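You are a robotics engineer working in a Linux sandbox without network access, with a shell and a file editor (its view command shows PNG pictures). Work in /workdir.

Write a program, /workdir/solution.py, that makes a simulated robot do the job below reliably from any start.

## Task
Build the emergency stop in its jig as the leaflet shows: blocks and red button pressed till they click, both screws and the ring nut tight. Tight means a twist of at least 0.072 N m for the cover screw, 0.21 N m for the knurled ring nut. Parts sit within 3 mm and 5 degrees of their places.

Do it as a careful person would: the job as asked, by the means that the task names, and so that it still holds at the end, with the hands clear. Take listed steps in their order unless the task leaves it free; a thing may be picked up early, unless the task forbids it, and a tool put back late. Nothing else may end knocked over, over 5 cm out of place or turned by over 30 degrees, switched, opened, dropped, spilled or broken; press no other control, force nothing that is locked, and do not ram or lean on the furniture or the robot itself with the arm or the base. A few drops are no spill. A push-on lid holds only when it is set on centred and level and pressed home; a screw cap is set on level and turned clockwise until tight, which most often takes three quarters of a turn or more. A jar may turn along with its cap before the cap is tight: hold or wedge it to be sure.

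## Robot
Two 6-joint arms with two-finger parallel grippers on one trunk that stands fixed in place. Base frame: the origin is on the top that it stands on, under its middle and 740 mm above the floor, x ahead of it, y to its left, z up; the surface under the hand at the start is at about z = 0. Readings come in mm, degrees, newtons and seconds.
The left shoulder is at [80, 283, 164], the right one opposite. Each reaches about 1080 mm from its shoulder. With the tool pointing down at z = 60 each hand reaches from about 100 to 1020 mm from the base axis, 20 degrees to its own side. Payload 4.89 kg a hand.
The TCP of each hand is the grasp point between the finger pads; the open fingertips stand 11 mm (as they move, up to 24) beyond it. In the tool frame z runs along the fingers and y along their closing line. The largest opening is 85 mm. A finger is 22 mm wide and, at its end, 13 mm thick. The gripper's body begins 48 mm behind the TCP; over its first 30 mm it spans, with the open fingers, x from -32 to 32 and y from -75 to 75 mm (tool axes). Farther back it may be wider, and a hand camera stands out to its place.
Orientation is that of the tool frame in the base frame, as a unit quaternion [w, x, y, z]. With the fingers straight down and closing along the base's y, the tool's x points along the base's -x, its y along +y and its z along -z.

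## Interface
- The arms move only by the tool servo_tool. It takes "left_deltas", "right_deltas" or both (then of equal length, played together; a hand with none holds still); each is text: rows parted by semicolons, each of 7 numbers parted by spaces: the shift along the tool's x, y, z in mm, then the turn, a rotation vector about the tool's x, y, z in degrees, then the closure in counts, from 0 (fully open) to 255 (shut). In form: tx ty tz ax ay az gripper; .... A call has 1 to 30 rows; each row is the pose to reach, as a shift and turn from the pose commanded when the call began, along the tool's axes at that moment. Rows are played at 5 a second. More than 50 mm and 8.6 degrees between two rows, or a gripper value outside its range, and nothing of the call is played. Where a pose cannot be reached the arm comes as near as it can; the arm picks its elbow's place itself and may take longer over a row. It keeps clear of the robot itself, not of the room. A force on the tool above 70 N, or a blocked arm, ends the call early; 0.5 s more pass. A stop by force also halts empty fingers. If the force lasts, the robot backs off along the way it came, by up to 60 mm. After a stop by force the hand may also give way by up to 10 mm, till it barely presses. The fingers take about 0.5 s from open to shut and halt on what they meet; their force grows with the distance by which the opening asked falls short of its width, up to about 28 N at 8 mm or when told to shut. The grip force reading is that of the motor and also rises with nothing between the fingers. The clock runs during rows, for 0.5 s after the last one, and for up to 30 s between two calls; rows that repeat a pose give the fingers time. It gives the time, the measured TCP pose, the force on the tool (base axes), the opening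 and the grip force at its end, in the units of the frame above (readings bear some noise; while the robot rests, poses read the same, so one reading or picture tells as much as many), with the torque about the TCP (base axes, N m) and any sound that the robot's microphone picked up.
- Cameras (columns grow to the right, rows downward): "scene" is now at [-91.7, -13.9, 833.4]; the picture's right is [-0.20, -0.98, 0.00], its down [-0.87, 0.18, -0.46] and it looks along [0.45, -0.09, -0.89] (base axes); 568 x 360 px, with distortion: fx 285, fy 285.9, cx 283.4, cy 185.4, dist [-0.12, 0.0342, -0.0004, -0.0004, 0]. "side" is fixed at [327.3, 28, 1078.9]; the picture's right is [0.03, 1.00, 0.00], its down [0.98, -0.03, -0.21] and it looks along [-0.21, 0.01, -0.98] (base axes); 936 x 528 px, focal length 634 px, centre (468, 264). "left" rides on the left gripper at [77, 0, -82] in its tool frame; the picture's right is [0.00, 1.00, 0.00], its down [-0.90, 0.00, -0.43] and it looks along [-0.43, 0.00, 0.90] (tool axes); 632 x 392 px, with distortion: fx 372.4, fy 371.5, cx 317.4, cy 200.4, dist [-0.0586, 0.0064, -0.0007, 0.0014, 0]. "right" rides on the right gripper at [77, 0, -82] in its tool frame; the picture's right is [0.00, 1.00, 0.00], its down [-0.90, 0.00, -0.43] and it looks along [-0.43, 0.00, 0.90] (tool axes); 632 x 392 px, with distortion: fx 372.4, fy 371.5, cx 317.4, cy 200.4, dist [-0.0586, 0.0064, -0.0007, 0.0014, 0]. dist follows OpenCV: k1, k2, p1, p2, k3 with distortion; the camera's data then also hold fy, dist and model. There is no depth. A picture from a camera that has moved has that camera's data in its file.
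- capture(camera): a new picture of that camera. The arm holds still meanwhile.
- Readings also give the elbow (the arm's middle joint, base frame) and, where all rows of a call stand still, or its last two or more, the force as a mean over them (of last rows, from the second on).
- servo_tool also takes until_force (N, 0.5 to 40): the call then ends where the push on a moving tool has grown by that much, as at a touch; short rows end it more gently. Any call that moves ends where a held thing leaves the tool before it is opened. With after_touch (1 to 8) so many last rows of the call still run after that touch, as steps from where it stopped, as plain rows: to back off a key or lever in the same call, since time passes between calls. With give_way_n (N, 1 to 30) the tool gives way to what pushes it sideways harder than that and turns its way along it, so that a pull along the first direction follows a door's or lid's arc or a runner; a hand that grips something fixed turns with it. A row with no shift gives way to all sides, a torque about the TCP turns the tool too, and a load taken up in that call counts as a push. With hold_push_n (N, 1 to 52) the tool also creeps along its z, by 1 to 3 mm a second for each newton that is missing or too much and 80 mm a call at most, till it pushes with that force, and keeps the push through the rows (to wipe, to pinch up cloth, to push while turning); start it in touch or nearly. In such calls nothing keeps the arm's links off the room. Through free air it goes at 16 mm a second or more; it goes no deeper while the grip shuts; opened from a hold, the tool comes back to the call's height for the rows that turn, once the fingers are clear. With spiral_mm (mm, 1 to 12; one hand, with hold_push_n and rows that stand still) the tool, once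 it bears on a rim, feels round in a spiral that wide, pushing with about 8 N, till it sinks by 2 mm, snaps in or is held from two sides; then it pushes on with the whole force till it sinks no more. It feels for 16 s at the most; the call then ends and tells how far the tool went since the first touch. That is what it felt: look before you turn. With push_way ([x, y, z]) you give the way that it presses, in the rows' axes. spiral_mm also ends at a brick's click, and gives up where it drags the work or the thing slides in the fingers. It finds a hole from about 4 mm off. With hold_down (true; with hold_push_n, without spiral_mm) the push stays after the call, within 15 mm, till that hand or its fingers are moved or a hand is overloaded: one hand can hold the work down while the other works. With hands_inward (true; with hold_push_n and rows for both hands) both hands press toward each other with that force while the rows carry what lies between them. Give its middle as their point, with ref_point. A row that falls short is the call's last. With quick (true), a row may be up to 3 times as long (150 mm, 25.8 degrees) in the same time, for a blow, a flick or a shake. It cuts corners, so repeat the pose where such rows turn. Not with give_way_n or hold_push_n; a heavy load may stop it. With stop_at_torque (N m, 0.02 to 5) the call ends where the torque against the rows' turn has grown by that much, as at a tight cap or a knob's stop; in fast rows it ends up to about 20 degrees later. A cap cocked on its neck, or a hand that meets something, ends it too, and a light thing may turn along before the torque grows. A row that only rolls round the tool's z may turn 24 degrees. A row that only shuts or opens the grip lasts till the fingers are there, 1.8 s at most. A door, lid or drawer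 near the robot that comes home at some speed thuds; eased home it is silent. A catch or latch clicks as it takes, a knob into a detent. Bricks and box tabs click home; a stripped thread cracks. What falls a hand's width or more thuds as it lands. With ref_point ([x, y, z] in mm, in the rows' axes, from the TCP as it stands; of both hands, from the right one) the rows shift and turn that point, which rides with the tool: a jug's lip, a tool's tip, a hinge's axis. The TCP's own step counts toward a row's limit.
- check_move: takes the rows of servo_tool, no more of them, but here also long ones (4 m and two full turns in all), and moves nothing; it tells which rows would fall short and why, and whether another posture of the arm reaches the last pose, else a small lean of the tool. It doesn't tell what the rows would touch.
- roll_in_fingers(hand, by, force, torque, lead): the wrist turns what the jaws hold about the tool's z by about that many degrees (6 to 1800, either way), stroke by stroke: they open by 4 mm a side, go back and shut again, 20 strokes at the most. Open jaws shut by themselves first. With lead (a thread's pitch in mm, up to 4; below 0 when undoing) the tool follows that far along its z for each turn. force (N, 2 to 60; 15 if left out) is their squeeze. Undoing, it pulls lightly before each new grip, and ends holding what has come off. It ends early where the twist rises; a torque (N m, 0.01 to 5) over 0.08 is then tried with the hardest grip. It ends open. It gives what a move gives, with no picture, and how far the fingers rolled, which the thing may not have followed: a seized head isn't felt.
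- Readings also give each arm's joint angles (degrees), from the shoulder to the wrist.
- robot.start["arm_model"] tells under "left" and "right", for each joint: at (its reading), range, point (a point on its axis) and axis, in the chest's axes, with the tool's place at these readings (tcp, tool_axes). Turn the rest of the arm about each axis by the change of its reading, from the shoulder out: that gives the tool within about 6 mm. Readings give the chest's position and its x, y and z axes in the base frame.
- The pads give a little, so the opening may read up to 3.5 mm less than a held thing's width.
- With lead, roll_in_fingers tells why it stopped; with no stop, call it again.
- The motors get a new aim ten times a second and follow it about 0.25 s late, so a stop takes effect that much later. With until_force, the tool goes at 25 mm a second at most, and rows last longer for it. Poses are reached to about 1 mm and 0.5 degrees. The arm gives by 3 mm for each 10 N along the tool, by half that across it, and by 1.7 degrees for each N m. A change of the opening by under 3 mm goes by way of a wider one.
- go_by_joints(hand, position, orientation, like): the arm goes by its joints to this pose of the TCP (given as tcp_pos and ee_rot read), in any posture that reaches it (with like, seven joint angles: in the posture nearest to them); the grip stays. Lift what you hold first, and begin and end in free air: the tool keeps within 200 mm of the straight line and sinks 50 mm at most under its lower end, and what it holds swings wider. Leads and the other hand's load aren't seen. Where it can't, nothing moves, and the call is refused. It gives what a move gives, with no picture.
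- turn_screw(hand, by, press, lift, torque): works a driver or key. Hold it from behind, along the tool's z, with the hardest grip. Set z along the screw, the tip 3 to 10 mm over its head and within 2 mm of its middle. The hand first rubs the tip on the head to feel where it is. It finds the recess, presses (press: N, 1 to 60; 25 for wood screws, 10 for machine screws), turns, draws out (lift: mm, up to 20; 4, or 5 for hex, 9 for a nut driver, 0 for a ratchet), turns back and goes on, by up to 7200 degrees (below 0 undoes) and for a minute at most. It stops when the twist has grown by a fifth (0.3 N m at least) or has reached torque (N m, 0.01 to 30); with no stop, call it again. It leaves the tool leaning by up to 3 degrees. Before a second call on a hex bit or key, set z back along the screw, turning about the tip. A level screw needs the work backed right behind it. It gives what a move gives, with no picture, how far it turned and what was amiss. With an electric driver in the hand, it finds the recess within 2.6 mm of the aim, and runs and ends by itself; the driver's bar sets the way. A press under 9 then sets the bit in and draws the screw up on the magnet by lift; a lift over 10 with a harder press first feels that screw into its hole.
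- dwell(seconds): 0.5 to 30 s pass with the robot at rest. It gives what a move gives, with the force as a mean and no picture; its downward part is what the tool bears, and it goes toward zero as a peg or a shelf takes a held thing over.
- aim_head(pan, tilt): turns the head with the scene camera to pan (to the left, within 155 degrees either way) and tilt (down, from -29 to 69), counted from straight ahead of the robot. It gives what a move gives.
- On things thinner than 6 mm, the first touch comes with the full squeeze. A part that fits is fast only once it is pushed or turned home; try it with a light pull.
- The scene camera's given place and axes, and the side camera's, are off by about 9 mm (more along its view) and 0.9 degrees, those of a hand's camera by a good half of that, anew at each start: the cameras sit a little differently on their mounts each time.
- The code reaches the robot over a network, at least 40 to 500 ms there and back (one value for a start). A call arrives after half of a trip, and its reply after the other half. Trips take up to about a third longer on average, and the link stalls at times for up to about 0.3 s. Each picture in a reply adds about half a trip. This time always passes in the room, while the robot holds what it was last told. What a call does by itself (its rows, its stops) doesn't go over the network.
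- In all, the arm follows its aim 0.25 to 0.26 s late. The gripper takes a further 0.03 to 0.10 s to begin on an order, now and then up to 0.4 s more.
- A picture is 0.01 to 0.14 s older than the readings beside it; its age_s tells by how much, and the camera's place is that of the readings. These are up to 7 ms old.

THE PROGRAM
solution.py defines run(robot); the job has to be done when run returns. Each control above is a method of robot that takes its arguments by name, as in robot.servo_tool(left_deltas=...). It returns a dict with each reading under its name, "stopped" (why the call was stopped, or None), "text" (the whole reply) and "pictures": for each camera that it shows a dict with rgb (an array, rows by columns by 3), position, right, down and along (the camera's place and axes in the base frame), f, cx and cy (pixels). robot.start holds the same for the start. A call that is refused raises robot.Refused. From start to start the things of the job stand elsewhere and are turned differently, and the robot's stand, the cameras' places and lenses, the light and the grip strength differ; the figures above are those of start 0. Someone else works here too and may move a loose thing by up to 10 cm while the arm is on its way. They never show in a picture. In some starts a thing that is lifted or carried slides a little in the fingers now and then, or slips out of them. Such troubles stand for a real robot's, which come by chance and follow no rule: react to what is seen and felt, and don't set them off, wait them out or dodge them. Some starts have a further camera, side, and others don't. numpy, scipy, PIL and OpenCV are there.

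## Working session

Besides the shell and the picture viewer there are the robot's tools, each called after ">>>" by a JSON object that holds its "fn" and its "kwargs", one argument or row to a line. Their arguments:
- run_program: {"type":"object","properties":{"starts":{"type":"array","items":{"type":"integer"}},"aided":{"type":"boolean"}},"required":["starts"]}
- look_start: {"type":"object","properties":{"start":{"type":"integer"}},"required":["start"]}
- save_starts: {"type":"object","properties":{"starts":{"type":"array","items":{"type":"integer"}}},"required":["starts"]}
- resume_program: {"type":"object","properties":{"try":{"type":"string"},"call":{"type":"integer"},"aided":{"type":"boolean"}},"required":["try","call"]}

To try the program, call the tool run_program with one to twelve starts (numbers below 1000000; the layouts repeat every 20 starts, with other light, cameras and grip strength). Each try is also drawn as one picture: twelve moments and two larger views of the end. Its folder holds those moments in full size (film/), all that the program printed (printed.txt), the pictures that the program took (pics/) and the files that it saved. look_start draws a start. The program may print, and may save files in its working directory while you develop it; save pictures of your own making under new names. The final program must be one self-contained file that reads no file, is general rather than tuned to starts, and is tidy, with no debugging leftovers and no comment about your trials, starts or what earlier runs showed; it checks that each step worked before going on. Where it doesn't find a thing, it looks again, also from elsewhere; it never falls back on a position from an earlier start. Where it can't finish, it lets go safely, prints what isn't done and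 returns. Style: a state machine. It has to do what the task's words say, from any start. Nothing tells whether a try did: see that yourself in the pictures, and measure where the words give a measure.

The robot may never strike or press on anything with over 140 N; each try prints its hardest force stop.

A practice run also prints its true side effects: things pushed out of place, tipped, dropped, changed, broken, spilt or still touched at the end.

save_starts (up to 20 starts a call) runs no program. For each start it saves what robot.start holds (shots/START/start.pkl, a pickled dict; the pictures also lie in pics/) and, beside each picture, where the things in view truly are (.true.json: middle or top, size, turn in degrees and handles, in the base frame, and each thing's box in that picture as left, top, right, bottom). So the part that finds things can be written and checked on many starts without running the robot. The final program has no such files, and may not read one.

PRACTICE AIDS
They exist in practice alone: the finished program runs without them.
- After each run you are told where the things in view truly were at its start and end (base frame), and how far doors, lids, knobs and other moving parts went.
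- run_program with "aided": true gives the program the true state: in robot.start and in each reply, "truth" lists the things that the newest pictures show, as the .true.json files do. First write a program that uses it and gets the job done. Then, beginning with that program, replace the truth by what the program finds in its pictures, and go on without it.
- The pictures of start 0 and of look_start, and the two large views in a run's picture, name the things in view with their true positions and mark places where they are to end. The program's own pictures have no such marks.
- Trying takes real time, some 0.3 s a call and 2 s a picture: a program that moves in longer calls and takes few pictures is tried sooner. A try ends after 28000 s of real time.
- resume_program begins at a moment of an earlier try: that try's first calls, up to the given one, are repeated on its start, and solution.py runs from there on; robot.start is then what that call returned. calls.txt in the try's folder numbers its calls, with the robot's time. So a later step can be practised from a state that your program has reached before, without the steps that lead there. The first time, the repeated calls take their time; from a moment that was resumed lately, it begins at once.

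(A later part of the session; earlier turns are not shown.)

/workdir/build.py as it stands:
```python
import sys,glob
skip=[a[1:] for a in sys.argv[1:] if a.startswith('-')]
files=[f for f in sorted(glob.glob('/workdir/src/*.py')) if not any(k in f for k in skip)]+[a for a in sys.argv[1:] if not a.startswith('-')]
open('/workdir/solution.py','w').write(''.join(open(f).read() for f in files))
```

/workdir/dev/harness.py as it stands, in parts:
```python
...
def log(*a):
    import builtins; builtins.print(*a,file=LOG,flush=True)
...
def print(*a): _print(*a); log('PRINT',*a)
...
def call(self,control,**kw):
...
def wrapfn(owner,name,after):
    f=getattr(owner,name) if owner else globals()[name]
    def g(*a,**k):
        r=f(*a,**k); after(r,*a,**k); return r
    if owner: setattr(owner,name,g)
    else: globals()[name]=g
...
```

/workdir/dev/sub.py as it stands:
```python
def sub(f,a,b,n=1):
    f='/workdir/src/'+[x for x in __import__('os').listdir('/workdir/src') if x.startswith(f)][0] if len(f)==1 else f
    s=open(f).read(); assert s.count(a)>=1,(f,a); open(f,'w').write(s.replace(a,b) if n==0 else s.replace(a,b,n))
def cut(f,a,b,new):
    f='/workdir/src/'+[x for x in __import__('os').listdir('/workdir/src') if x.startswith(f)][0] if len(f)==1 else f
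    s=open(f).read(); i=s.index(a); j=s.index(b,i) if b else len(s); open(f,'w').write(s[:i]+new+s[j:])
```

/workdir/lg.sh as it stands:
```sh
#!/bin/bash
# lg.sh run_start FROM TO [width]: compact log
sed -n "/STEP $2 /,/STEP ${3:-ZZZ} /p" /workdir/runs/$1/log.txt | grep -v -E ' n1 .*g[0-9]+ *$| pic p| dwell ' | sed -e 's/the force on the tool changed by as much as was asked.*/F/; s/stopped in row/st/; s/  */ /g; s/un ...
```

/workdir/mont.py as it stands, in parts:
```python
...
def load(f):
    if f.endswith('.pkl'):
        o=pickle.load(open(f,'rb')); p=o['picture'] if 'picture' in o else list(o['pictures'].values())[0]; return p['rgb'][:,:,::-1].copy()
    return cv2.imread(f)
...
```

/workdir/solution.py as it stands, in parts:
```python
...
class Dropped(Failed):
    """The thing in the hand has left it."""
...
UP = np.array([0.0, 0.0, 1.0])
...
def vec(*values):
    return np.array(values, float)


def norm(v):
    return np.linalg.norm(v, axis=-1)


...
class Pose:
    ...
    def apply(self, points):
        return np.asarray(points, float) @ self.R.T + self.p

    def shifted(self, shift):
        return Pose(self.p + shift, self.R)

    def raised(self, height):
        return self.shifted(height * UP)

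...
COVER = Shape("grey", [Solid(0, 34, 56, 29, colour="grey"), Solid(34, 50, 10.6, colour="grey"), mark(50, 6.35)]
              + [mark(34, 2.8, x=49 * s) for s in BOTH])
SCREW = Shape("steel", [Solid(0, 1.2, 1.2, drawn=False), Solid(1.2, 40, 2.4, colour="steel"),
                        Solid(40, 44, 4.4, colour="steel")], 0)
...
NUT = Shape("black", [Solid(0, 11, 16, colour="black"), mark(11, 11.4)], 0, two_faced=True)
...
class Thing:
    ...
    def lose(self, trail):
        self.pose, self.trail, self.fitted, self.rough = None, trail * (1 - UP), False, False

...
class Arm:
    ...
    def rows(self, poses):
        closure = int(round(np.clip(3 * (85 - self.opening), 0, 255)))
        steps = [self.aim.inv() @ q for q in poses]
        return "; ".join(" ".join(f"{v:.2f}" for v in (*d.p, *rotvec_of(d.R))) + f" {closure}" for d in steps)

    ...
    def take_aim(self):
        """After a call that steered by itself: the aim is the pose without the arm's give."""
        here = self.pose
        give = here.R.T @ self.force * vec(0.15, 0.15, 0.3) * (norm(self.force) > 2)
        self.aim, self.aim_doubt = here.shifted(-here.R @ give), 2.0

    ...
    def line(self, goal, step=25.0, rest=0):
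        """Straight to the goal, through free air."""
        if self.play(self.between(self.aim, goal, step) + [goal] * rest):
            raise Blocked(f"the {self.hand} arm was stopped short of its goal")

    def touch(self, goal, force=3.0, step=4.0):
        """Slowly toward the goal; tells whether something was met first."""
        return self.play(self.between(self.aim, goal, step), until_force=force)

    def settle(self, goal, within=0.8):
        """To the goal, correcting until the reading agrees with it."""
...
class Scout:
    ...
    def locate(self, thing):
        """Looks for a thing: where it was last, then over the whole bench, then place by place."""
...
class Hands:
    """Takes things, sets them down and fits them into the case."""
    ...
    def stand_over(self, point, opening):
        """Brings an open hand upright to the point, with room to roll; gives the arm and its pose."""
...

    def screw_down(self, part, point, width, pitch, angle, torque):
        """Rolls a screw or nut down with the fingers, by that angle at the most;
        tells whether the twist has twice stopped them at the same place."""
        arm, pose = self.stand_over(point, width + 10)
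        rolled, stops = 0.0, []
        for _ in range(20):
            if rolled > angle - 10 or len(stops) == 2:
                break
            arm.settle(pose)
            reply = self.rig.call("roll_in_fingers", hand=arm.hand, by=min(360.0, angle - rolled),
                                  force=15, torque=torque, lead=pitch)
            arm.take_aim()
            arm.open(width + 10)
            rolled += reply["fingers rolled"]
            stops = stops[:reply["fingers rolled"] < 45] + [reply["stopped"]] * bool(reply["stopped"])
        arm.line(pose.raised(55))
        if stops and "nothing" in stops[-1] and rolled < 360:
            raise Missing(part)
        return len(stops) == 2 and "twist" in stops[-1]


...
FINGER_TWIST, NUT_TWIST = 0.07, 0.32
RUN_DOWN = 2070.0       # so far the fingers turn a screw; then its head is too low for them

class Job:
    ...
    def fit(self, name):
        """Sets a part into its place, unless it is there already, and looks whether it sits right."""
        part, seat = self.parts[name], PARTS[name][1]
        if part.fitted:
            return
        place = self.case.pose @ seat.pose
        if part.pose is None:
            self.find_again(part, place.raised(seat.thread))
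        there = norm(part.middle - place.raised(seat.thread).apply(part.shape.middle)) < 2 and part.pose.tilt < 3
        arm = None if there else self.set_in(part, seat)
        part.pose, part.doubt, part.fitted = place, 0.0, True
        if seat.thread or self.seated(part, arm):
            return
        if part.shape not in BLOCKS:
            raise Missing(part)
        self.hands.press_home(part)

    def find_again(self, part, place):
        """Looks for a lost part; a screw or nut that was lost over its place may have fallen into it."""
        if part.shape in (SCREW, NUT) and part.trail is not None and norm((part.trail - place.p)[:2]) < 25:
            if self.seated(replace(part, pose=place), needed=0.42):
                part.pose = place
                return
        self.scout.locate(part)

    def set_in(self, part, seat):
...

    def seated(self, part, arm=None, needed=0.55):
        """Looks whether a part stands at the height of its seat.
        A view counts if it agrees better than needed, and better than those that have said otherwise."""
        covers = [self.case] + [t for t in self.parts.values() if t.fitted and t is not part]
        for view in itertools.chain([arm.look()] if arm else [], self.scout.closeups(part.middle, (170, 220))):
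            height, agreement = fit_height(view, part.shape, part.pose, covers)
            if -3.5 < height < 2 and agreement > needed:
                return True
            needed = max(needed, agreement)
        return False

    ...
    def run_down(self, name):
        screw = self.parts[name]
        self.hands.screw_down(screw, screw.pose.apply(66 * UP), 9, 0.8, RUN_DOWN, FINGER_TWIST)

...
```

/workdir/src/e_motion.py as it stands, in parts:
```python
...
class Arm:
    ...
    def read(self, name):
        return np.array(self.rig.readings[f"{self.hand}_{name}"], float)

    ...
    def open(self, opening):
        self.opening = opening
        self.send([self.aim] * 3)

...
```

```bash
cd /workdir; grep -n -E "pic p|height|FORCED" runs/049_start3/log.txt | sed -n 14,36p; python3 - <<'E'
import pickle,glob,cv2,numpy as np,re
L=open('runs/049_start3/log.txt').read()
i=L.index('FORCED DROP'); names=re.findall(r'pic (p\d+)',L[i:])[:4]
ims=[]
for n in names:
    d=pickle.load(open(f'runs/049_start3/{n}.pkl','rb'))
    print(n,[(t['name'],t['centre'],t.get('tilt')) for t in d['truth'] or [] if 'screw' in t['name']])
    ims.append(d['picture']['rgb'][:,:,::-1])
cv2.imwrite('v/a.png',np.vstack([np.hstack(ims[:2]),np.hstack(ims[2:])]))
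E
for s in 8 14 16; do grep -E "height|FORCED|STEP|PRINT" runs/049_start$s/log.txt | sed -n '/FIRST_SCREW/,$p' | tr '\n' ';' | sed 's/call [0-9]* //g; s/real [0-9]*//g' | cut -c1-1300; echo; echo; done
```

```text
44:  #39 pic p014 right
68:  #43 pic p015 right
76:  #47 pic p016 right
84:  #54 pic p017 right
94:  #61 pic p018 right
95: height 0.5 a0.79
100:  #64 pic p019 right
107:  #70 pic p020 right
113:FORCED DROP first screw [130.3   1.1 118.2]
117:  #75 pic p021 right
118: height -1.2 a0.35
120:  #77 pic p022 right
121: height 1.6 a0.38
123:  #79 pic p023 right
124: height 3.4 a0.57
126:  #81 pic p024 right
127: height -0.7 a0.35
129:  #83 pic p025 right
132:  #85 pic p026 right
134:  #87 pic p027 right
137:  #90 pic p028 right
141:  #93 pic p029 right
144:  #95 pic p030 right
p021 [('cover screw', [130.0, 1.0, 51.0], 0), ('cross screwdriver', [256.0, -220.0, 15.0], 0)]
p022 [('cover screw', [130.0, 1.0, 51.0], 0), ('cover screw', [90.0, -190.0, 27.0], 0), ('cross screwdriver', [256.0, -220.0, 15.0], 0)]
p023 [('cover screw', [130.0, 1.0, 51.0], 0), ('cross screwdriver', [256.0, -220.0, 15.0], 0)]
p024 [('cover screw', [130.0, 1.0, 51.0], 0), ('cross screwdriver', [256.0, -220.0, 15.0], 0)]
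STEP FIRST_SCREW t230 ;FORCED DROP first screw [170.6  -1.8 112.9];PRINT Trouble with FIRST_SCREW: forced first screw;STEP FIRST_SCREW t268 ; height -0.4 a0.40; height 1.8 a0.31; height 0.8 a0.46;STEP RUN_FIRST_SCREW t277 ;STEP SECOND_SCREW t440 ;FORCED DROP second screw [170.2 -99.1 120.9];PRINT Trouble with SECOND_SCREW: forced second screw;STEP SECOND_SCREW t473 ; height 8.9 a0.40; height -2.5 a0.40; height 0.1 a0.63;STEP RUN_SECOND_SCREW t482 ;STEP RING t643 ; height -0.3 a0.84;STEP NUT t702 ;FORCED DROP ring nut [169.5 -49.4 109.4];PRINT Trouble with NUT: forced ring nut;STEP NUT t741 ; height -0.9 a0.77;STEP TIGHTEN_NUT t743 ;PRINT The emergency stop is built.;


STEP FIRST_SCREW t156 ;FORCED DROP first screw [130.6 101.9 113.5];PRINT Trouble with FIRST_SCREW: forced first screw;STEP FIRST_SCREW t186 ; height -0.9 a0.53;STEP RUN_FIRST_SCREW t188 ;STEP SECOND_SCREW t366 ;FORCED DROP second screw [129.2 199.8 122.4];PRINT Trouble with SECOND_SCREW: forced second screw;STEP SECOND_SCREW t392 ; height 0.5 a0.50;STEP RUN_SECOND_SCREW t394 ;STEP RING t553 ; height -0.8 a0.94;STEP NUT t602 ;FORCED DROP ring nut [130.1 149.6 109.2];PRINT Trouble with NUT: forced ring nut;STEP NUT t629 ; height -0.7 a0.82;STEP TIGHTEN_NUT t631 ;PRINT The emergency stop is built.;


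STEP FIRST_SCREW t172 ;FORCED DROP first screw [220.5  47.6 113.8];PRINT Trouble with FIRST_SCREW: forced first screw;STEP FIRST_SCREW t215 ; height 9.1 a0.45; height 1.2 a0.39; height -2.0 a0.66;STEP RUN_FIRST_SCREW t226 ;STEP SECOND_SCREW t399 ;FORCED DROP second screw [220.2 -49.2 122.2];PRINT Trouble with SECOND_SCREW: forced second screw;STEP SECOND_SCREW t437 ; height 1.6 a0.38; height -0.6 a0.33; height -2.5 a0.51;STEP RUN_SECOND_SCREW t448 ;STEP RING t673 ; height -0.6 a0.88;STEP NUT t732 ;FORCED DROP ring nut [220.1   0.3 108.6];PRINT Trouble with NUT: forced ring nut;STEP NUT t773 ; height -0.3 a0.79;STEP TIGHTEN_NUT t775 ;PRINT The emergency stop is built.;
```

View /workdir/v/a.png

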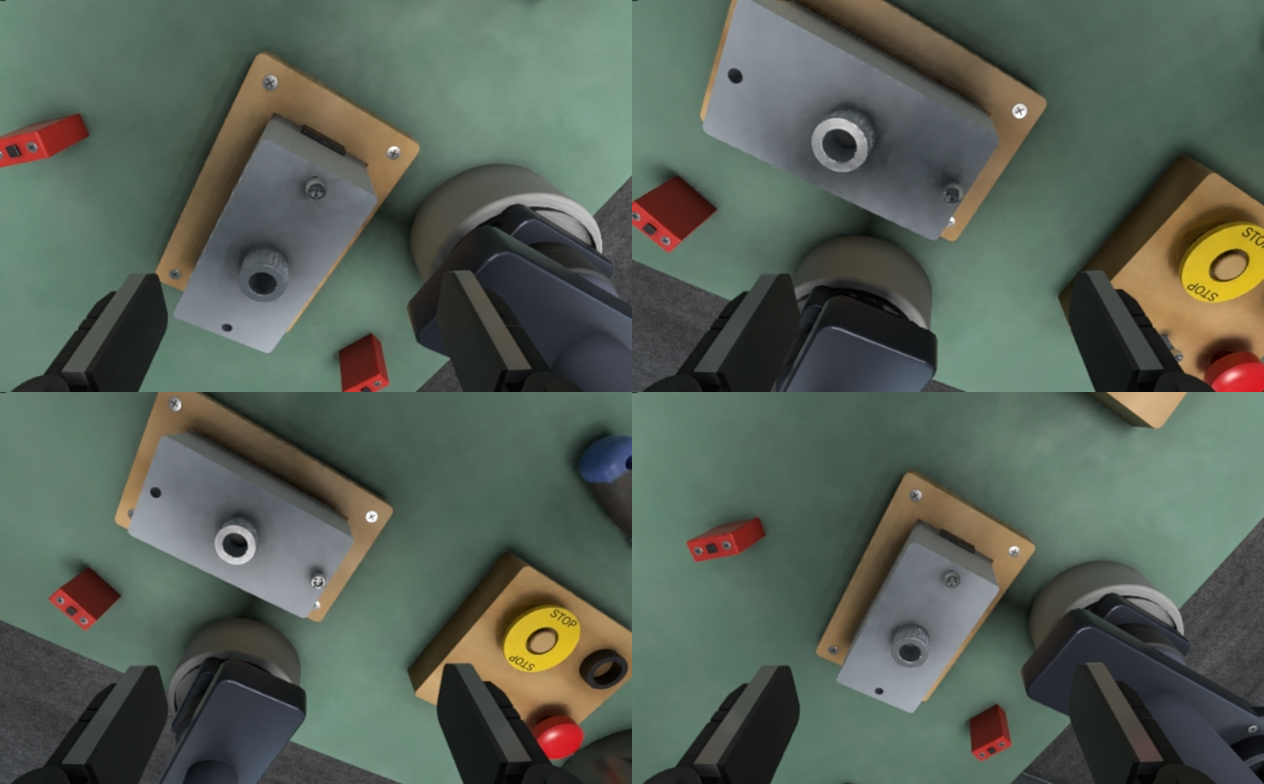

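```bash
cd /workdir; python3 - <<'E'
import pickle,re
for s in (3,8,14,16):
    L=open(f'runs/049_start{s}/log.txt').read()
    for m in re.finditer('FORCED DROP (first|second) screw',L):
        n=re.findall(r'pic (p\d+)',L[m.end():])[0]
        d=pickle.load(open(f'runs/049_start{s}/{n}.pkl','rb'))
        print(s,m.group(1),[(t['centre'],t.get('size')) for t in d['truth'] or [] if 'cover screw' in t['name']])
E
./lg.sh 049_start8 RUN_FIRST_SCREW SECOND_SCREW 200 | head -30; grep -n "^SCREW\|^NUT" -A3 src/b_shapes.py; grep -n "def fit_height" -A16 src/d_vision.py; cat src/i_driver.py
```

```text
3 first [([130.0, 1.0, 51.0], [9.0, 9.0, 44.0])]
8 first [([170.0, -1.0, 51.0], [9.0, 9.0, 44.0]), ([210.0, 190.0, 27.0], [9.0, 9.0, 44.0])]
8 second [([170.0, -1.0, 46.0], [9.0, 9.0, 44.0]), ([170.0, -99.0, 51.0], [9.0, 9.0, 44.0])]
14 first [([130.0, 101.0, 51.0], [9.0, 9.0, 44.0])]
14 second [([130.0, 199.0, 51.0], [9.0, 9.0, 44.0])]
16 first [([220.0, 49.0, 51.0], [9.0, 9.0, 44.0]), ([260.0, 240.0, 27.0], [9.0, 9.0, 44.0])]
16 second [([220.0, 48.0, 46.0], [9.0, 9.0, 44.0]), ([220.0, -50.0, 49.0], [9.0, 9.0, 44.0])]
STEP RUN_FIRST_SCREW call 90 t277 real 299
 #91 t279 l n4 [169.1 -1.6 134.8] y-30 l0.3 F[ 0.9 -0.3 0.4] w18.8 g0 
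 #92 t282 l n11 [170.2 -1. 93.3] y-30 l0.3 F[-0.7 -0.3 0.6] w18.8 g0 {'uf': 4} 
 #94 t302 roll_ l n1 [170.2 -0.3 89.7] y150 l0.3 F[ 0.8 -0.2 -0.4] w14.9 g0  rolled: 360.0 | strokes: 3
 #95 t304 l n3 [170.2 -0.3 89.7] y150 l0.3 F[0.2 0.5 0.8] w18.9 g0 
 #96 t309 l n21 [170.1 -1.1 90.6] y-46 l0.1 F[0.1 0.4 0.2] w18.9 g0 
 #97 t310 l n2 [170.1 -1.1 90.6] y-30 l0.2 F[ 0.2 -0.9 -0.4] w18.9 g0 
 #98 t329 roll_ l n1 [170.6 -0.7 89.9] y150 l0.3 F[ 0. 0.6 -0.8] w14.4 g0  rolled: 360.0 | strokes: 3
 #99 t330 l n3 [170.6 -0.7 90. ] y150 l0.3 F[ 0.3 -0.1 0.1] w19.6 g0 
 #100 t336 l n21 [170.4 -0.2 89.5] y-46 l0.1 F[0.2 0.2 0.2] w19.6 g0 
 #101 t337 l n2 [170.5 -0.3 90.4] y-30 l0.3 F[-0.1 0.5 -0.8] w19.6 g0 
 #102 t356 roll_ l n1 [170.7 -0.8 89.8] y150 l0.2 F[ 0.1 -0.5 -0.3] w14.5 g0  rolled: 360.0 | strokes: 3
 #103 t357 l n3 [170.7 -0.8 89.8] y150 l0.2 F[-0.3 -0.1 0. ] w19.7 g0 
 #104 t362 l n21 [170.6 -0.6 89.6] y-46 l0.4 F[0.3 1.1 0.4] w19.7 g0 
 #105 t364 l n2 [170.5 -0.4 90. ] y-30 l0.4 F[-0.4 0.3 0.5] w19.7 g0 
 #106 t383 roll_ l n1 [169.9 -0.6 88.9] y150 l0.4 F[ 0.4 -0.1 0.1] w14.5 g0  rolled: 360.0 | strokes: 3
 #107 t384 l n3 [169.9 -0.6 88.9] y150 l0.4 F[-0.1 0.1 -0.1] w19.7 g0 
 #108 t389 l n21 [170.6 -0.5 90. ] y-45 l0.2 F[0.3 0.3 1. ] w19.7 g0 
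 #109 t390 l n2 [170.7 -0.2 90.7] y-30 l0.3 F[-0.4 0. 0.8] w19.7 g0 
 #111 t410 roll_ l n1 [170.2 -0.5 89.4] y150 l0.2 F[-0.2 -0.2 -0.1] w14.6 g0  rolled: 360.0 | strokes: 3
 #112 t412 l n3 [170.2 -0.5 89.4] y150 l0.2 F[ 0.1 0.6 -0.7] w19.5 g0 
 #113 t417 l n21 [170.6 -0.8 90.4] y-46 l0.3 F[ 0.4 0.5 -0.5] w19.5 g0 
 #114 t418 l n2 [170.6 -0.7 90. ] y-30 l0.3 F[ 0.1 -0.3 0.5] w19.5 g0 
 #115 t436 roll_ l n1 [170.6 -0.8 89.6] y-120 l0.2 F[0.2 0.6 0.1] w14.6 g0  rolled: 270.0 | strokes: 3
 #116 t437 l n3 [170.6 -0.8 89.6] y-120 l0.2 F[ 0.2 -0.1 0.4] w19.6 g0 
 #117 t440 l n12 [170.2 -0.5 145.9] y-30 l0.1 F[ 0.2 -0.3 0.8] w19.6 g0 
STEP SECOND_SCREW call 117 t440 real 466
203:SCREW = Shape("steel", [Solid(0, 1.2, 1.2, drawn=False), Solid(1.2, 40, 2.4, colour="steel"),
204-                        Solid(40, 44, 4.4, colour="steel")], 0)
205-RING = Shape("yellow", [Solid(0, 4, 27, colour="yellow"), mark(4, 11.5)], 0, two_faced=True)
206:NUT = Shape("black", [Solid(0, 11, 16, colour="black"), mark(11, 11.4)], 0, two_faced=True)
207-BUTTON = Shape("red", [Solid(0, 13, 6), Solid(13, 24, 10, colour="red"), Solid(24, 32, 20, colour="red"),
208-                       Solid(32, 36, 20, top=13, colour="red", drawn=False)], 0)
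209-DRIVER = Shape("blue", [Solid(0, 4, 0.8, top=2.8), Solid(99, 104, 10, top=12.8, colour="blue")]
231:def fit_height(view, shape, seat, covers):
232-    """How far a part stands above its seat, and how well the edges then agree."""
233-    sighting = Sighting(view, shape, lambda x: (view.pose, seat.shifted(x)), covers)
234-    x, agreement = best_fit(sighting, (0.3, 0.3, 4), [z * UP for z in (0, 2.5, 5, 8)])
235-    return x[2], agreement
236-
237-
238-def calibrate(arm, views, rough, jig, case):
239-    """Fits the camera's place on the hand to views of the jig (rough: its pose as each view has it).
240-    Gives that place, the poses of jig and case, and how well each view agrees."""
241-    found = []
242-    for view, pose in zip(views, rough):
243-        alone = Sighting(view, JIG, lambda x, view=view, pose=pose: (view.pose, nudged(pose, x)))
244-        found.append(alone.matches(fit_edges([alone], (6, 6, 10, 1, 1, 2), (12, 8, 5, 3, 2))[0], 1.5))
245-
246-    def sightings(shape, place):
247-        return [Sighting(v, shape, lambda x, v=v: (v.tool @ nudged(arm.mount, x), place(x))) for v in views]


# ------------------------------------------------------------- screwdriver

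FROM_BEHIND = Pose(vec(0, 0, 181.5), np.diag([1.0, -1.0, -1.0]))     # the driver in the hand that works it
HANDLE = 33.0
SCREW_TWIST = 0.135
STROKES = 10


class Screwdriver:
    """One hand lifts the driver from the bench, the other takes it from behind and works it."""

    def __init__(self, hands, thing, heads):
        self.hands, self.rig, self.thing, self.heads = hands, hands.rig, thing, heads
        self.length = None      # from the working hand's TCP to the tip

    @property
    def holder(self):
        return self.rig.holder(self.thing)

    def hold(self):
        """Gets the driver into the hand that is to work it; gives that arm."""
        if self.holder is None:
            holds = {}
            for arm in self.rig.arms.values():
                options = [turning_poses(arm, head + FROM_BEHIND.p, tool_spheres(HANDLE)) for head in self.heads]
                cost = 0.2 * sum(o[0][1] for o in options) if all(options) else np.inf
                holds[arm] = [(Load(self.thing, FROM_BEHIND, HANDLE), cost)]
            self.length = self.hands.fetch(self.thing, None, holds).load.pose.p[2]
        return self.holder

    def put_back(self):
        """Lays the driver down where it was found."""
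        driver, scout = self.thing, self.hands.scout
        for _ in range(3):
            arm = self.holder
            if arm is None:
                if driver.pose is None:
                    scout.locate(driver)
                if driver.at_home:
                    return
                arm = self.hands.fetch(driver, ending_at(home_seats(driver)))
            elif arm.load.pose.R[2, 2] < -0.9:
                arm = self.hands.pass_on(arm, {arm.partner: self.holds_for_home(arm.partner) + [(arm.load.before, 90)]})
            self.hands.put_away(arm)
            scout.confirm(arm.look(), driver)
        raise Failed("the screwdriver does not stay in its place")

    def holds_for_home(self, arm):
        """The ways (load, cost) in which the arm could hold the driver to lay it down at its place."""
        model = replace(self.thing, pose=self.thing.home)
        grips, holds = reachable_grips([arm], model, grips_on(model)), []
        for width in {grip.width for grip in grips}:
            for grip in [g for g in grips if g.width == width][:4]:
                holds += [(Load(self.thing, grip.tool.inv() @ model.pose @ upright(yaw=spin), width), grip.cost)
                          for spin in range(0, 360, 90)]
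        return holds

    def effort(self, arm):
        """The clockwise twist that the hand gives and the weight that it bears, as means of several readings."""
        readings = []
        for _ in range(5):
            self.rig.call("dwell", seconds=0.5)
            readings.append((arm.read("wrist_torque")[2], -arm.force[2]))
        return np.mean(readings, axis=0)

    def keep_length(self, arm):
        """A picture tells the tip's direction better than its distance: moves it along the line of sight."""
        pose, eye = arm.load.pose, arm.mount.p
        tip = eye + (pose.p - eye) * (self.length - eye[2]) / (pose.p[2] - eye[2])
        arm.load.pose = Pose(tip, turn(swing(pose.p, tip)) @ pose.R)

    def tighten(self, head):
        """Turns a screw (head: the top of its head, in the case's frame) till it is tight."""
        arm, case = self.hold(), self.hands.case

        def tool_at(point, yaw):
            """The pose with the tip at the point and the TCP right above it."""
            tip = arm.load.pose.p
            return pointing_down(point + norm(tip) * UP, yaw) @ Pose(0 * UP, turn(swing(tip, UP)))

        options = turning_poses(arm, case.pose.apply(head) + FROM_BEHIND.p, tool_spheres(HANDLE))
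        if not options:
            raise Failed("the driver cannot be brought over the screw")
        yaw = options[0][0].yaw + 180
        arm.travel(tool_at(case.pose.apply(head) + 26 * UP, yaw + 50), [options[0][0].turned(-90 * UP)])
        idle = self.effort(arm)
        for offset in scatter(STROKES, 0.4):
            point = self.hands.line_up(arm).apply(head) + offset
            self.keep_length(arm)
            arm.touch(tool_at(point + 16 * UP, yaw + 50))
            if arm.touch(arm.aim.raised(-28), 3, 1.5):
                self.length = arm.pose.p[2] - point[2] - 1
                self.keep_length(arm)
                tight = self.turn(arm, idle[0])
                self.draw_out(arm, idle[1])
                if tight:
                    return
            arm.line(arm.aim.raised(14))
            arm.line(tool_at(point + 22 * UP, yaw + 50))
        raise Failed("the driver gets no hold in the screw")

    def turn(self, arm, idle):
        """With the tip on the head: presses and turns clockwise; tells whether the twist has got there."""
        pressing = {"hold_push_n": 9, "push_way": list(-arm.aim.R[2])}
        start, slack = arm.aim, True
        stroke = min(138.0, arm.skeleton([start]).roll[0] + ROLL_LIMIT - 4)
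        for _ in range(25):
            steps = np.arange(2.0, min(61 if slack else 5, stroke - start.angle_to(arm.aim)), 2)
            if not len(steps) or norm((arm.aim.p - start.p)[:2]) > 8:
                break
            options = {"stop_at_torque": 0.07} if slack else {}
            slack &= not arm.send([arm.aim.turned(-a * UP) for a in steps], **pressing, **options)
            stuck = "out of reach" in self.rig.readings["text"]
            twist = self.effort(arm)[0] - idle
            slack &= twist < 0.05
            if twist > SCREW_TWIST or stuck:
                return twist > SCREW_TWIST
        return False

    def draw_out(self, arm, idle):
        """Lifts the tip out of the recess; a tip that is still twisted sticks and would take the case along."""
        low = arm.pose
        for _ in range(4):
            low = low.turned(3 * UP)
            arm.line(low, 6, rest=1)
            arm.line(low.raised(6), 2)
            if self.effort(arm)[1] < idle + 1:
                return
            arm.touch(low, 6, 1.5)
        raise Failed("the driver sticks in the screw")
```

```bash
cd /workdir; python3 - <<'E'
exec(open('/workdir/dev/sub.py').read())
sub('j','''    def seated(self, part, arm=None, needed=0.55):
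        """Looks whether a part stands at the height of its seat.
        A view counts if it agrees better than needed, and better than those that have said otherwise."""
        covers = [self.case] + [t for t in self.parts.values() if t.fitted and t is not part]
''','''    def seated(self, part, arm=None):
        """Looks whether a part stands at the height of its seat."""
        covers = [self.case] + [t for t in self.parts.values() if t.fitted and t is not part]
        needed = 0.55       # a view must agree better than those that have said otherwise
''')
sub('j','''    def find_again(self, part, place):
        """Looks for a lost part; a screw or nut that was lost over its place may have fallen into it."""
        if part.shape in (SCREW, NUT) and part.trail is not None and norm((part.trail - place.p)[:2]) < 25:
            if self.seated(replace(part, pose=place), needed=0.42):
                part.pose = place
                return
        self.scout.locate(part)
''','''    def find_again(self, part, seat):
        """Looks for a lost part; a screw or nut that was lost over its place may have fallen into it."""
        place = self.case.pose @ seat.pose
        if seat.thread and part.trail is not None and norm((part.trail - place.p)[:2]) < 25:
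            fallen = replace(part, pose=place.raised(seat.thread))
            if self.hands.feels(place.apply(OVER_HEAD), HEAD) if part.shape is SCREW else self.seated(fallen):
                part.pose = fallen.pose
                return
        self.scout.locate(part)
''')
sub('j','self.find_again(part, place.raised(seat.thread))','self.find_again(part, seat)')
sub('j','screw.pose.apply(66 * UP), 9, 0.8','screw.pose.apply(OVER_HEAD), HEAD, 0.8')
sub('j','''RUN_DOWN = 2070.0 ''','''HEAD = 9.0              # the width of a screw's head
OVER_HEAD = 66 * UP     # where the TCP stands, in a screw's frame, to pinch its head
RUN_DOWN = 2070.0 ''')
sub('h','''    def screw_down(self, part''','''    def feels(self, point, width):
        """Shuts an upright hand at the point; tells whether something of that width is between the fingers."""
        try:
            arm, pose = self.stand_over(point, width + 10)
        except Failed:
            return False
        arm.settle(pose)
        arm.open(0)
        felt = abs(arm.width - width) < 3.5
        arm.open(width + 10)
        arm.line(pose.raised(55))
        return felt

    def screw_down(self, part''')
E
cat > dev/testD.py <<'E'
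ORDER='SURVEY CALIBRATE INVENTORY COVER FIRST_SCREW SECOND_SCREW'.split()
PLAN={}
TRIALS={}
DONE=set()
_feel=Hands.feel_in
def feel_in(self,arm,seat,end,offsets):
    thing=arm.load.thing
    if thing.shape in (SCREW,NUT) and thing.name not in DONE:
        DONE.add(thing.name)
        arm.touch(end.raised(seat.rim+3).shifted(vec(6,0,0)) if thing.name!='first screw' else end.raised(seat.rim-6))
        arm.opening=arm.load.width+8; rows=arm.rows([arm.aim]*3); arm.opening=0
        self.rig.call('servo_tool',**{arm.hand+'_deltas':rows}); arm.take_aim()
        arm.load=None; thing.lose(arm.pose.p); log('FORCED DROP',thing.name,arm.pose.p)
        raise Dropped('forced '+thing.name)
    return _feel(self,arm,seat,end,offsets)
Hands.feel_in=feel_in
wrapfn(Hands,'feels',lambda r,*a: log(' FEELS',r))
E
python3 build.py dev/harness.py dev/droptest.py dev/testD.py; python3 -c "import ast;ast.parse(open('solution.py').read())"; mkdir -p keep; cp runs/046_start224/solution.py keep/solution_046.py
```

```text
(no output)
```

>>> {"fn": "run_program", "kwargs": {
  "starts": [3,8,14,16],
  "aided": true
}}

```text
start 3: the program ran to its end; ended at 221 s after 93 calls; force stops 0; side effects: none; picture: runs/050_start3/film.png
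truly, at the start (base frame, mm): switch cover middle [179.0, 265.0, 25.0], turned -65.0 degrees; legend ring middle [158.0, -165.0, 44.0], turned -90.0 degrees; contact block middle [16.0, 130.0, 21.0], turned -22.0 degrees; contact block middle [265.0, 68.0, 21.0], turned 130.0 degrees; terminal block middle [82.0, 302.0, 20.0], turned -158.0 degrees; knurled ring nut middle [161.0, -239.0, 36.0], turned 93.0 degrees; mushroom button middle [95.0, -245.0, 38.0], turned 90.0 degrees; leaflet middle [519.0, 36.0, 133.0], turned -95.0 degrees
truly, at the end (base frame, mm): switch cover middle [131.0, 50.0, 55.0], turned 90.0 degrees; legend ring middle [158.0, -165.0, 44.0], turned -90.0 degrees; contact block middle [16.0, 130.0, 21.0], turned -22.0 degrees; contact block middle [265.0, 68.0, 21.0], turned 130.0 degrees; terminal block middle [82.0, 302.0, 20.0], turned -158.0 degrees; cover screw middle [130.0, 1.0, 51.0], turned 128.0 degrees; cover screw middle [136.0, 100.0, 86.0], turned 120.0 degrees; knurled ring nut middle [161.0, -239.0, 36.0], turned 93.0 degrees; mushroom button middle [95.0, -245.0, 38.0], turned 90.0 degrees; switch case middle [130.0, 48.0, 20.0], turned -90.0 degrees; cross screwdriver middle [256.0, -220.0, 15.0], turned -103.0 degrees; leaflet middle [519.0, 36.0, 133.0], turned -95.0 degrees
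Trouble with FIRST_SCREW: forced first screw
Trouble with SECOND_SCREW: forced second screw
The emergency stop is built.

start 8: the program ran to its end; ended at 221 s after 92 calls; force stops 0; side effects: none; picture: runs/050_start8/film.png
truly, at the start (base frame, mm): switch cover middle [85.0, -219.0, 25.0], turned 134.0 degrees; legend ring middle [142.0, 165.0, 44.0], turned 90.0 degrees; contact block middle [192.0, -266.0, 21.0], turned -154.0 degrees; contact block middle [253.0, -245.0, 21.0], turned -23.0 degrees; terminal block middle [268.0, -116.0, 20.0], turned 136.0 degrees; knurled ring nut middle [152.0, 226.0, 36.0], turned -90.0 degrees; mushroom button middle [205.0, 245.0, 38.0], turned -90.0 degrees
truly, at the end (base frame, mm): switch cover middle [170.0, -49.0, 55.0], turned -90.0 degrees; legend ring middle [142.0, 165.0, 44.0], turned 90.0 degrees; contact block middle [192.0, -266.0, 21.0], turned -154.0 degrees; contact block middle [253.0, -245.0, 21.0], turned -23.0 degrees; terminal block middle [268.0, -116.0, 20.0], turned 136.0 degrees; cover screw middle [170.0, -1.0, 51.0], turned -89.0 degrees; cover screw middle [159.0, -82.0, 67.0], turned 60.0 degrees; knurled ring nut middle [152.0, 226.0, 36.0], turned -90.0 degrees; mushroom button middle [205.0, 245.0, 38.0], turned -90.0 degrees; switch case middle [170.0, -48.0, 20.0], turned 90.0 degrees; leaflet middle [-177.0, -96.0, 133.0], turned 90.0 degrees; cross screwdriver middle [31.0, 228.0, 15.0], turned 77.0 degrees
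Trouble with FIRST_SCREW: forced first screw
Trouble with SECOND_SCREW: forced second screw
The emergency stop is built.

start 14: the program ran to its end; ended at 203 s after 92 calls; force stops 0; side effects: none; picture: runs/050_start14/film.png
truly, at the start (base frame, mm): switch cover middle [271.0, 350.0, 25.0], turned -1.0 degrees; legend ring middle [158.0, -65.0, 44.0], turned -90.0 degrees; contact block middle [280.0, 128.0, 21.0], turned -174.0 degrees; contact block middle [-4.0, 159.0, 21.0], turned 168.0 degrees; terminal block middle [24.0, 259.0, 20.0], turned -56.0 degrees; knurled ring nut middle [161.0, -132.0, 36.0], turned 89.0 degrees; mushroom button middle [95.0, -145.0, 38.0], turned 90.0 degrees; leaflet middle [449.0, 42.0, 133.0], turned -82.0 degrees; cross screwdriver middle [246.0, -111.0, 15.0], turned -81.0 degrees; switch case middle [130.0, 149.0, 20.0], turned -90.0 degrees
truly, at the end (base frame, mm): switch cover middle [130.0, 150.0, 55.0], turned 90.0 degrees; legend ring middle [158.0, -65.0, 44.0], turned -90.0 degrees; contact block middle [280.0, 128.0, 21.0], turned -174.0 degrees; contact block middle [-4.0, 159.0, 21.0], turned 168.0 degrees; terminal block middle [24.0, 259.0, 20.0], turned -56.0 degrees; cover screw middle [130.0, 101.0, 51.0], turned -27.0 degrees; cover screw middle [134.0, 196.0, 86.0], turned 120.0 degrees; knurled ring nut middle [161.0, -132.0, 36.0], turned 89.0 degrees; mushroom button middle [95.0, -145.0, 38.0], turned 90.0 degrees; switch case middle [130.0, 148.0, 20.0], turned -90.0 degrees; leaflet middle [449.0, 42.0, 133.0], turned -82.0 degrees; cross screwdriver middle [246.0, -111.0, 15.0], turned -81.0 degrees
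Trouble with FIRST_SCREW: forced first screw
Trouble with SECOND_SCREW: forced second screw
The emergency stop is built.

start 16: the program ran to its end; ended at 225 s after 97 calls; force stops 0; side effects: none; picture: runs/050_start16/film.png
truly, at the start (base frame, mm): switch cover middle [90.0, -115.0, 25.0], turned 49.0 degrees; legend ring middle [192.0, 215.0, 44.0], turned 90.0 degrees; contact block middle [253.0, -402.0, 21.0], turned -58.0 degrees; contact block middle [317.0, -174.0, 21.0], turned 114.0 degrees; terminal block middle [218.0, 97.0, 20.0], turned 54.0 degrees; knurled ring nut middle [188.0, 280.0, 36.0], turned -126.0 degrees; mushroom button middle [255.0, 295.0, 38.0], turned -90.0 degrees
truly, at the end (base frame, mm): switch cover middle [220.0, -1.0, 55.0], turned 90.0 degrees; legend ring middle [192.0, 215.0, 44.0], turned 90.0 degrees; contact block middle [253.0, -402.0, 21.0], turned -58.0 degrees; contact block middle [317.0, -174.0, 21.0], turned 114.0 degrees; terminal block middle [218.0, 97.0, 20.0], turned 54.0 degrees; cover screw middle [220.0, 49.0, 51.0], turned -89.0 degrees; cover screw middle [213.0, -30.0, 67.0], turned 3.0 degrees; knurled ring nut middle [188.0, 280.0, 36.0], turned -126.0 degrees; mushroom button middle [255.0, 295.0, 38.0], turned -90.0 degrees; switch case middle [220.0, 1.0, 20.0], turned 90.0 degrees; cross screwdriver middle [81.0, 238.0, 15.0], turned 72.0 degrees; leaflet middle [-174.0, 49.0, 133.0], turned 86.0 degrees
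Trouble with FIRST_SCREW: forced first screw
Trouble with SECOND_SCREW: forced second screw
The emergency stop is built.
```

```bash
cd /workdir; for s in 3 8 16; do echo == $s; sed -n '/FORCED DROP first/,$p' runs/050_start$s/log.txt | grep -v -E "pic p|held|case|confirm" | sed 's/  */ /g' | cut -c1-150 | awk '/FORCED/{p=1} p{print} /FEELS/{p=0}'; done; grep -n "def fingertip" -A6 src/*.py; sed -n '/^class Finder/,/^def seen_by_all/p' src/d_vision.py
```

```text
== 3
FORCED DROP first screw [130.4 1.5 113.7]
PRINT Trouble with FIRST_SCREW: forced first screw
STEP FIRST_SCREW call 67 t166 real 194
 #68 t170 servo r n14 [130. 0. 134.1] y120 l0.3 F[0.1 0.2 0. ] w18.9 g0 
 #69 t173 servo r n11 [129.6 2.2 93.8] y120 l0.3 F[ 0.1 -0.3 0. ] w18.9 g0 {'until_force': 4} 
 #70 t174 servo r n1 [129.6 1.2 89.8] y120 l0.3 F[ 0.4 0. -1.4] w18.9 g0 
 #71 t175 servo r n3 [129.7 1.4 89.9] y120 l0.1 F[ 0.6 -1.3 -0.1] w8.8 g37 
 #72 t177 servo r n3 [129.7 1.4 89.9] y120 l0.1 F[-0.4 0.7 -0.2] w19.1 g0 
 #73 t178 servo r n3 [128.4 1. 144.4] y120 l0.1 F[ 0.9 -0.1 0.5] w19.1 g0 
 FEELS True
FORCED DROP second screw [137. 99.2 121.6]
PRINT Trouble with SECOND_SCREW: forced second screw
STEP SECOND_SCREW call 86 t209 real 230
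 #87 t211 servo l n6 [129.7 98.8 135.8] y15 l0.2 F[-0.1 -0.1 -0.3] w18.1 g0 
 #88 t214 servo l n11 [129.6 99.9 92.6] y15 l0.2 F[ 0.9 -0.5 0.2] w18.1 g0 {'until_force': 4} 
 #89 t215 servo l n1 [129.6 99. 89.7] y15 l0.2 F[ 0.3 -0.1 -0.5] w18.1 g0 
 #90 t216 servo l n3 [129.6 99. 89.6] y15 l0.2 F[-0.9 -0.2 -0.3] w8.4 g35 
 #91 t218 servo l n3 [129.6 99. 89.6] y15 l0.2 F[-0.6 0. -1. ] w19.5 g0 
 #92 t219 servo l n3 [129.6 99.6 145.7] y15 l0.3 F[ 0.4 -0.5 -0.1] w19.5 g0 
 FEELS True
== 8
FORCED DROP first screw [169.7 -1. 113. ]
PRINT Trouble with FIRST_SCREW: forced first screw
STEP FIRST_SCREW call 68 t169 real 196
 #69 t172 servo l n6 [169.5 -0.8 134.4] y-135 l0.2 F[ 0.3 0.1 -0.2] w19.5 g0 
 #70 t175 servo l n11 [170.1 -1. 93.3] y-135 l0.2 F[-0.5 0.2 0.9] w19.5 g0 {'until_force': 4} 
 #71 t176 servo l n1 [170.2 -0.8 90.3] y-135 l0.1 F[-0.3 0.8 1.3] w19.5 g0 
 #72 t177 servo l n3 [170.3 -0.8 90.4] y-135 l0.1 F[ 0.7 -0.4 0.9] w8.9 g39 
 #73 t179 servo l n3 [170.3 -0.8 90.3] y-135 l0.1 F[ 0.1 0.7 -0.9] w18.8 g0 
 #74 t180 servo l n3 [170. -0.5 145.8] y-135 l0.1 F[-0.1 0. 0.5] w18.8 g0 
 FEELS True
FORCED DROP second screw [175.8 -98.6 121.3]
PRINT Trouble with SECOND_SCREW: forced second screw
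STEP SECOND_SCREW call 84 t208 real 231
 #85 t210 servo l n3 [169.4 -99.2 135.5] y-135 l0.3 F[ 0.2 -0.5 -0.5] w18.9 g0 
 #86 t213 servo l n11 [169.4 -99.6 93.1] y-135 l0.3 F[-0.3 0.3 -0.6] w18.9 g0 {'until_force': 4} 
 #87 t214 servo l n1 [170.8 -98.7 89.4] y-135 l0.3 F[-0.3 -0.1 0.4] w18.9 g0 
 #88 t215 servo l n1 [170.4 -98.7 89.5] y-135 l0.3 F[-0.4 1.8 0.8] w18.9 g0 
 #89 t216 servo l n3 [169.3 -98.6 89.6] y-135 l0.3 F[-0.3 0.4 0.3] w8.5 g37 
 #90 t218 servo l n3 [169.2 -98.7 90.3] y-135 l0.3 F[-0.3 0.6 0.7] w19.1 g0 
 #91 t219 servo l n3 [169.9 -98.5 145.9] y-135 l0.1 F[ 0.4 -0.2 -0.4] w19.1 g0 
 FEELS True
== 16
FORCED DROP first screw [220.6 49.2 114.2]
PRINT Trouble with FIRST_SCREW: forced first screw
STEP FIRST_SCREW call 68 t167 real 196
 #69 t169 servo r n3 [219.6 49.8 134.6] y105 l0.1 F[-0.2 0.8 0.2] w19.2 g0 
 #70 t172 servo r n11 [220.2 49.5 93.8] y105 l0.1 F[ 0.6 -0.3 -0.3] w19.2 g0 {'until_force': 4} 
 #71 t173 servo r n1 [220.2 48.2 90.6] y105 l0.2 F[ 0. -0.2 0.7] w19.2 g0 
 #72 t174 servo r n1 [220.2 49.4 89.7] y105 l0.2 F[ 0.5 0.2 -0.8] w19.2 g0 
 #73 t176 servo r n3 [220.2 49.4 89.8] y105 l0.1 F[-0.1 0.9 -0.4] w8.9 g42 
 #74 t178 servo r n3 [220.2 49.4 89.7] y105 l0.1 F[ 0.6 0.3 -0.6] w19.1 g0 
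 #75 t179 servo r n3 [220.1 47.2 144.6] y105 l0.1 F[ 0. 0.3 -0.9] w19.1 g0 
 FEELS True
FORCED DROP second screw [226.7 -49.5 121.3]
PRINT Trouble with SECOND_SCREW: forced second screw
STEP SECOND_SCREW call 89 t210 real 233
 #90 t213 servo r n8 [221.3 -47.9 135.7] y120 l0.4 F[ 0.2 -0.4 0.4] w18.8 g0 
 #91 t216 servo r n11 [219.4 -49.4 93.5] y120 l0.5 F[0.6 0.9 0.1] w18.8 g0 {'until_force': 4} 
 #92 t217 servo r n1 [220.7 -49.8 89.3] y120 l0.1 F[ 0.5 0.6 -0.4] w18.8 g0 
 #93 t218 servo r n1 [219.4 -48.6 90.5] y120 l0.1 F[0.1 1.3 0.2] w18.8 g0 
 #94 t220 servo r n3 [219.4 -48.6 90.3] y120 l0.1 F[ 0.6 -0.3 -0.1] w8.8 g40 
 #95 t221 servo r n3 [219.4 -48.6 90.3] y120 l0.1 F[-0.1 0.2 1.2] w19.5 g0 
 #96 t223 servo r n3 [219.7 -50.5 142.4] y120 l0.1 F[ 0.1 0. -0.6] w19.5 g0 
 FEELS True
src/c_kin.py:12:def fingertip(opening):
src/c_kin.py-13-    """How far the fingertips stand beyond the TCP."""
src/c_kin.py-14-    return float(np.interp(opening, [0, 20, 42, 58, 72, 85], [24, 24.2, 22.3, 19.5, 15.8, 11]))
src/c_kin.py-15-
src/c_kin.py-16-
src/c_kin.py-17-def gripper_spheres(opening):
src/c_kin.py-18-    """The gripper with its camera as spheres in the tool frame."""
class Finder:
    """Looks in one view for a shape, by laying its outline on the patches of its colour."""

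    def __init__(self, view, shape, others):
        self.view, self.shape, self.others = view, shape, others
        self.solids = [s for s in shape.bodies if s.colour == shape.colour]
        self.to_camera = view.pose.inv()
        self.unseen = 0.03 if shape is LEAFLET else 0.25    # how much a hidden part of the outline counts against it
        alike = [t.pose.apply(s.corners) for t in others for s in t.shape.solids
                 if t.shape is LEAFLET or s.colour == shape.colour or (shape.colour in NEUTRALS and s.colour != "wood")]
        taken = view.paint(corners for corners in alike if self.to_camera.apply(corners)[:, 2].min() > 10)
        self.relief = view.relief([t for t in others if not t.loose and t.shape is not LEAFLET])
        taken = cv2.dilate(taken, np.ones((7, 7), np.uint8))
        tops = [t.pose.p[2] + t.shape.solids[0].z1 for t in others if t.fitted and t.shape in (COVER, RING)]
        for top in tops if shape in (NUT, SCREW) else ():
            taken[(np.abs(self.relief - top) < 0.1) & view.dark_spots(91 if shape is NUT else 25)] = 0
        own = (view.colours[shape.colour] & (taken == 0)).astype(np.uint8)
        own = cv2.morphologyEx(own, cv2.MORPH_CLOSE, np.ones((3, 3), np.uint8))
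        self.patches = cv2.findContours(own, cv2.RETR_EXTERNAL, cv2.CHAIN_APPROX_SIMPLE)[0]
        self.own = cv2.drawContours(own, self.patches, -1, 1, -1)
        self.ground = view.colours["bench"] | view.colours["wood"]
        against = np.where((view.blind | taken) > 0, self.unseen, np.where(self.ground, 1.0, 0.45))
        self.against = (against * (1 - self.own)).astype(np.float32)

    def outlines(self, pose, ground):
        return [self.view.pixels(self.to_camera.apply(np.maximum(pose.apply(s.corners), (-1e4, -1e4, ground))))
                for s in self.solids]

    def height(self, pose, ground):
        """What is higher than this on a ray hides the shape."""
        return max(pose.apply(self.shape.middle)[2], ground) + 6

    def overlap(self, pose, ground):
        shared, joined = self.areas(pose, ground)
        return shared / joined

    def areas(self, pose, ground):
        """The shared and the joined area of the outline and the pixels of its colour in and near it."""
        outlines = self.outlines(pose, ground)
        low, high = np.vstack(outlines).min(0), np.vstack(outlines).max(0)
        band = int(np.clip(0.25 * min(np.ptp(o, axis=0).max() for o in outlines), 3, 60))
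        (u0, v0), (u1, v1) = np.clip([low - band, high + band + 1], 0, self.view.size).astype(int)
        if u1 - u0 < 4 or v1 - v0 < 4:
            return 0.0, 1.0
        inside = np.zeros((v1 - v0, u1 - u0), np.uint8)
        for outline in outlines:
            fill_outline(inside, outline - (u0, v0))
        own, seen = self.own[v0:v1, u0:u1], cv2.countNonZero(inside)
        near = cv2.dilate(inside, np.ones((2 * band + 1, 2 * band + 1), np.uint8))
        whole = seen if (low > 0).all() and (high < self.view.size).all() else max(seen, area_of(outlines))
        against, hidden = self.against[v0:v1, u0:u1], self.relief[v0:v1, u0:u1] > self.height(pose, ground)
        against = cv2.mean(np.where(hidden, 0.2 * against, against), inside)[0] * seen + self.unseen * (whole - seen)
        return cv2.countNonZero(own & inside), cv2.countNonZero(own & near) + against + 1

    def rests(self, pixel):
        """The ways that the shape may rest where this pixel shows: (pose, height of the ground, bonus)."""
        shape, ground, rests = self.shape, 0.0, []
        for base in self.others:
            if base.shape in (TRAY, JIG) and shape not in (TRAY, JIG, LEAFLET):
                top = base.shape.solids[0]
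                spot = self.view.hit(pixel, top.z1 + 10)
                if spot is not None and (np.abs(base.pose.inv().apply(spot)[:2]) < top.half[:2] + 3).all():
                    ground = top.z1
                    if base.shape is TRAY and shape in IN_TRAY:
                        rests.append((upright(z=ground + IN_TRAY[shape], yaw=base.pose.yaw), ground, 0.1))
        behind = float(self.relief[int(pixel[1]), int(pixel[0])])
        for z, tilt in itertools.product([ground] + [behind] * (behind > max(ground, 20) + 5), RESTS[shape]):
            rests.append((resting(shape, turn(tilt)).raised(z), z, -0.05 * (tilt != RESTS[shape][0] or z > ground)))
        return rests

    def finds_at(self, pixel, area):
        finds = []
        for rest, ground, likely in self.rests(pixel):
            period = 360 if rest.tilt > 5 else self.shape.period
            starts = []
            for solid in self.solids if self.shape is DRIVER else [max(self.solids, key=lambda s: s.half.prod())]:
                spot = self.view.hit(pixel, max(rest.apply(solid.middle)[2], ground + 2))
                if spot is None or norm(spot[:2]) > 700 or spot[0] < ROOM[0][0]:
                    continue
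                pose = rest.shifted((spot - rest.apply(solid.middle)) * (1 - UP))
                if self.unseen / 2 < area / max(area_of(self.outlines(pose, ground)), 1) < 5:
                    starts += [pose.turned(yaw * UP, spot) for yaw in np.arange(0, max(period, 1), 20)]
            if self.shape is LEAFLET:   # it faces the robot's work
                starts = [q for q in starts if abs(wrap(q.yaw - bearing(q.p - self.others[0].pose.p))) < 60]
            starts.sort(key=lambda q: -self.overlap(q, ground))
            chosen = starts[:1] + [q for q in starts[1:] if q.angle_to(starts[0]) > 50][:1]
            finds += [Find(*climb(self.shape, q, lambda q: self.overlap(q, ground)), ground, likely) for q in chosen]
        return finds

    def on_bench(self, patch):
        """Whether the bench or a fixed thing on it shows round the patch."""
        rim = cv2.drawContours(np.zeros_like(self.own), [patch], -1, 1, 21) > self.own
        return (self.ground | (self.relief > 0))[rim].mean() > 0.15

    def covers(self, pose):
        return [t for t in self.others if norm(t.middle - pose.p) < 220]

    def heads(self, pose):
        """For each screw head on the shape that is near and faces the camera: whether another colour shows there."""
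        points = [s.middle for s in self.shape.solids if s.flat and s.colour == "steel"]
        seen = self.to_camera @ pose
        points = seen.apply(np.reshape(points, (-1, 3)))
        points = points[self.view.shows(points) & (norm(points) < 290) & (unit(points) @ seen.R[:, 2] < -0.4)]
        u, v = np.round(self.view.pixels(points)).astype(int).T
        return list(~self.view.colours[self.shape.colour][v, u])

    def refined(self, find):
        pose, agreement = refine(self.view, self.shape, find.pose, self.covers(find.pose))
        overlap = self.overlap(pose, find.ground)
        if overlap >= find.overlap - 0.08:
            find = replace(find, pose=pose, overlap=max(overlap, find.overlap))
        return replace(find, agreement=agreement, heads=self.heads(find.pose))

    def finds(self, near=None, within=150.0):
        """The likely poses of the shape in the view (near a point, if one is given), best first."""
        finds = []
        patches = (p for p in sorted(self.patches, key=cv2.contourArea, reverse=True)
                   if cv2.contourArea(p) >= 8 and self.on_bench(p))
        for moments in map(cv2.moments, itertools.islice(patches, 12)):
            pixel = vec(moments["m10"], moments["m01"]) / moments["m00"]
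            spot = self.view.hit(pixel, 25)
            if spot is not None and (near is None or norm((spot - near)[:2]) < within):
                finds += self.finds_at(pixel, moments["m00"])
        finds = sorted((f for f in finds if f.overlap > 0.35), key=lambda f: -f.overlap - f.likely)[:6]
        return sorted(map(self.refined, finds), key=lambda f: -f.score)

    def again(self, thing):
        """The find at the place where the thing is thought to be."""
        return self.refined(Find(thing.pose, self.overlap(thing.pose, thing.ground), thing.ground, 0.05))


def joint_overlap(finders, pose, ground=0.0):
    shared, joined = np.sum([finder.areas(pose, ground) for finder in finders], axis=0)
    return shared / joined


def seen_by_all(finders, find, free=False):
```

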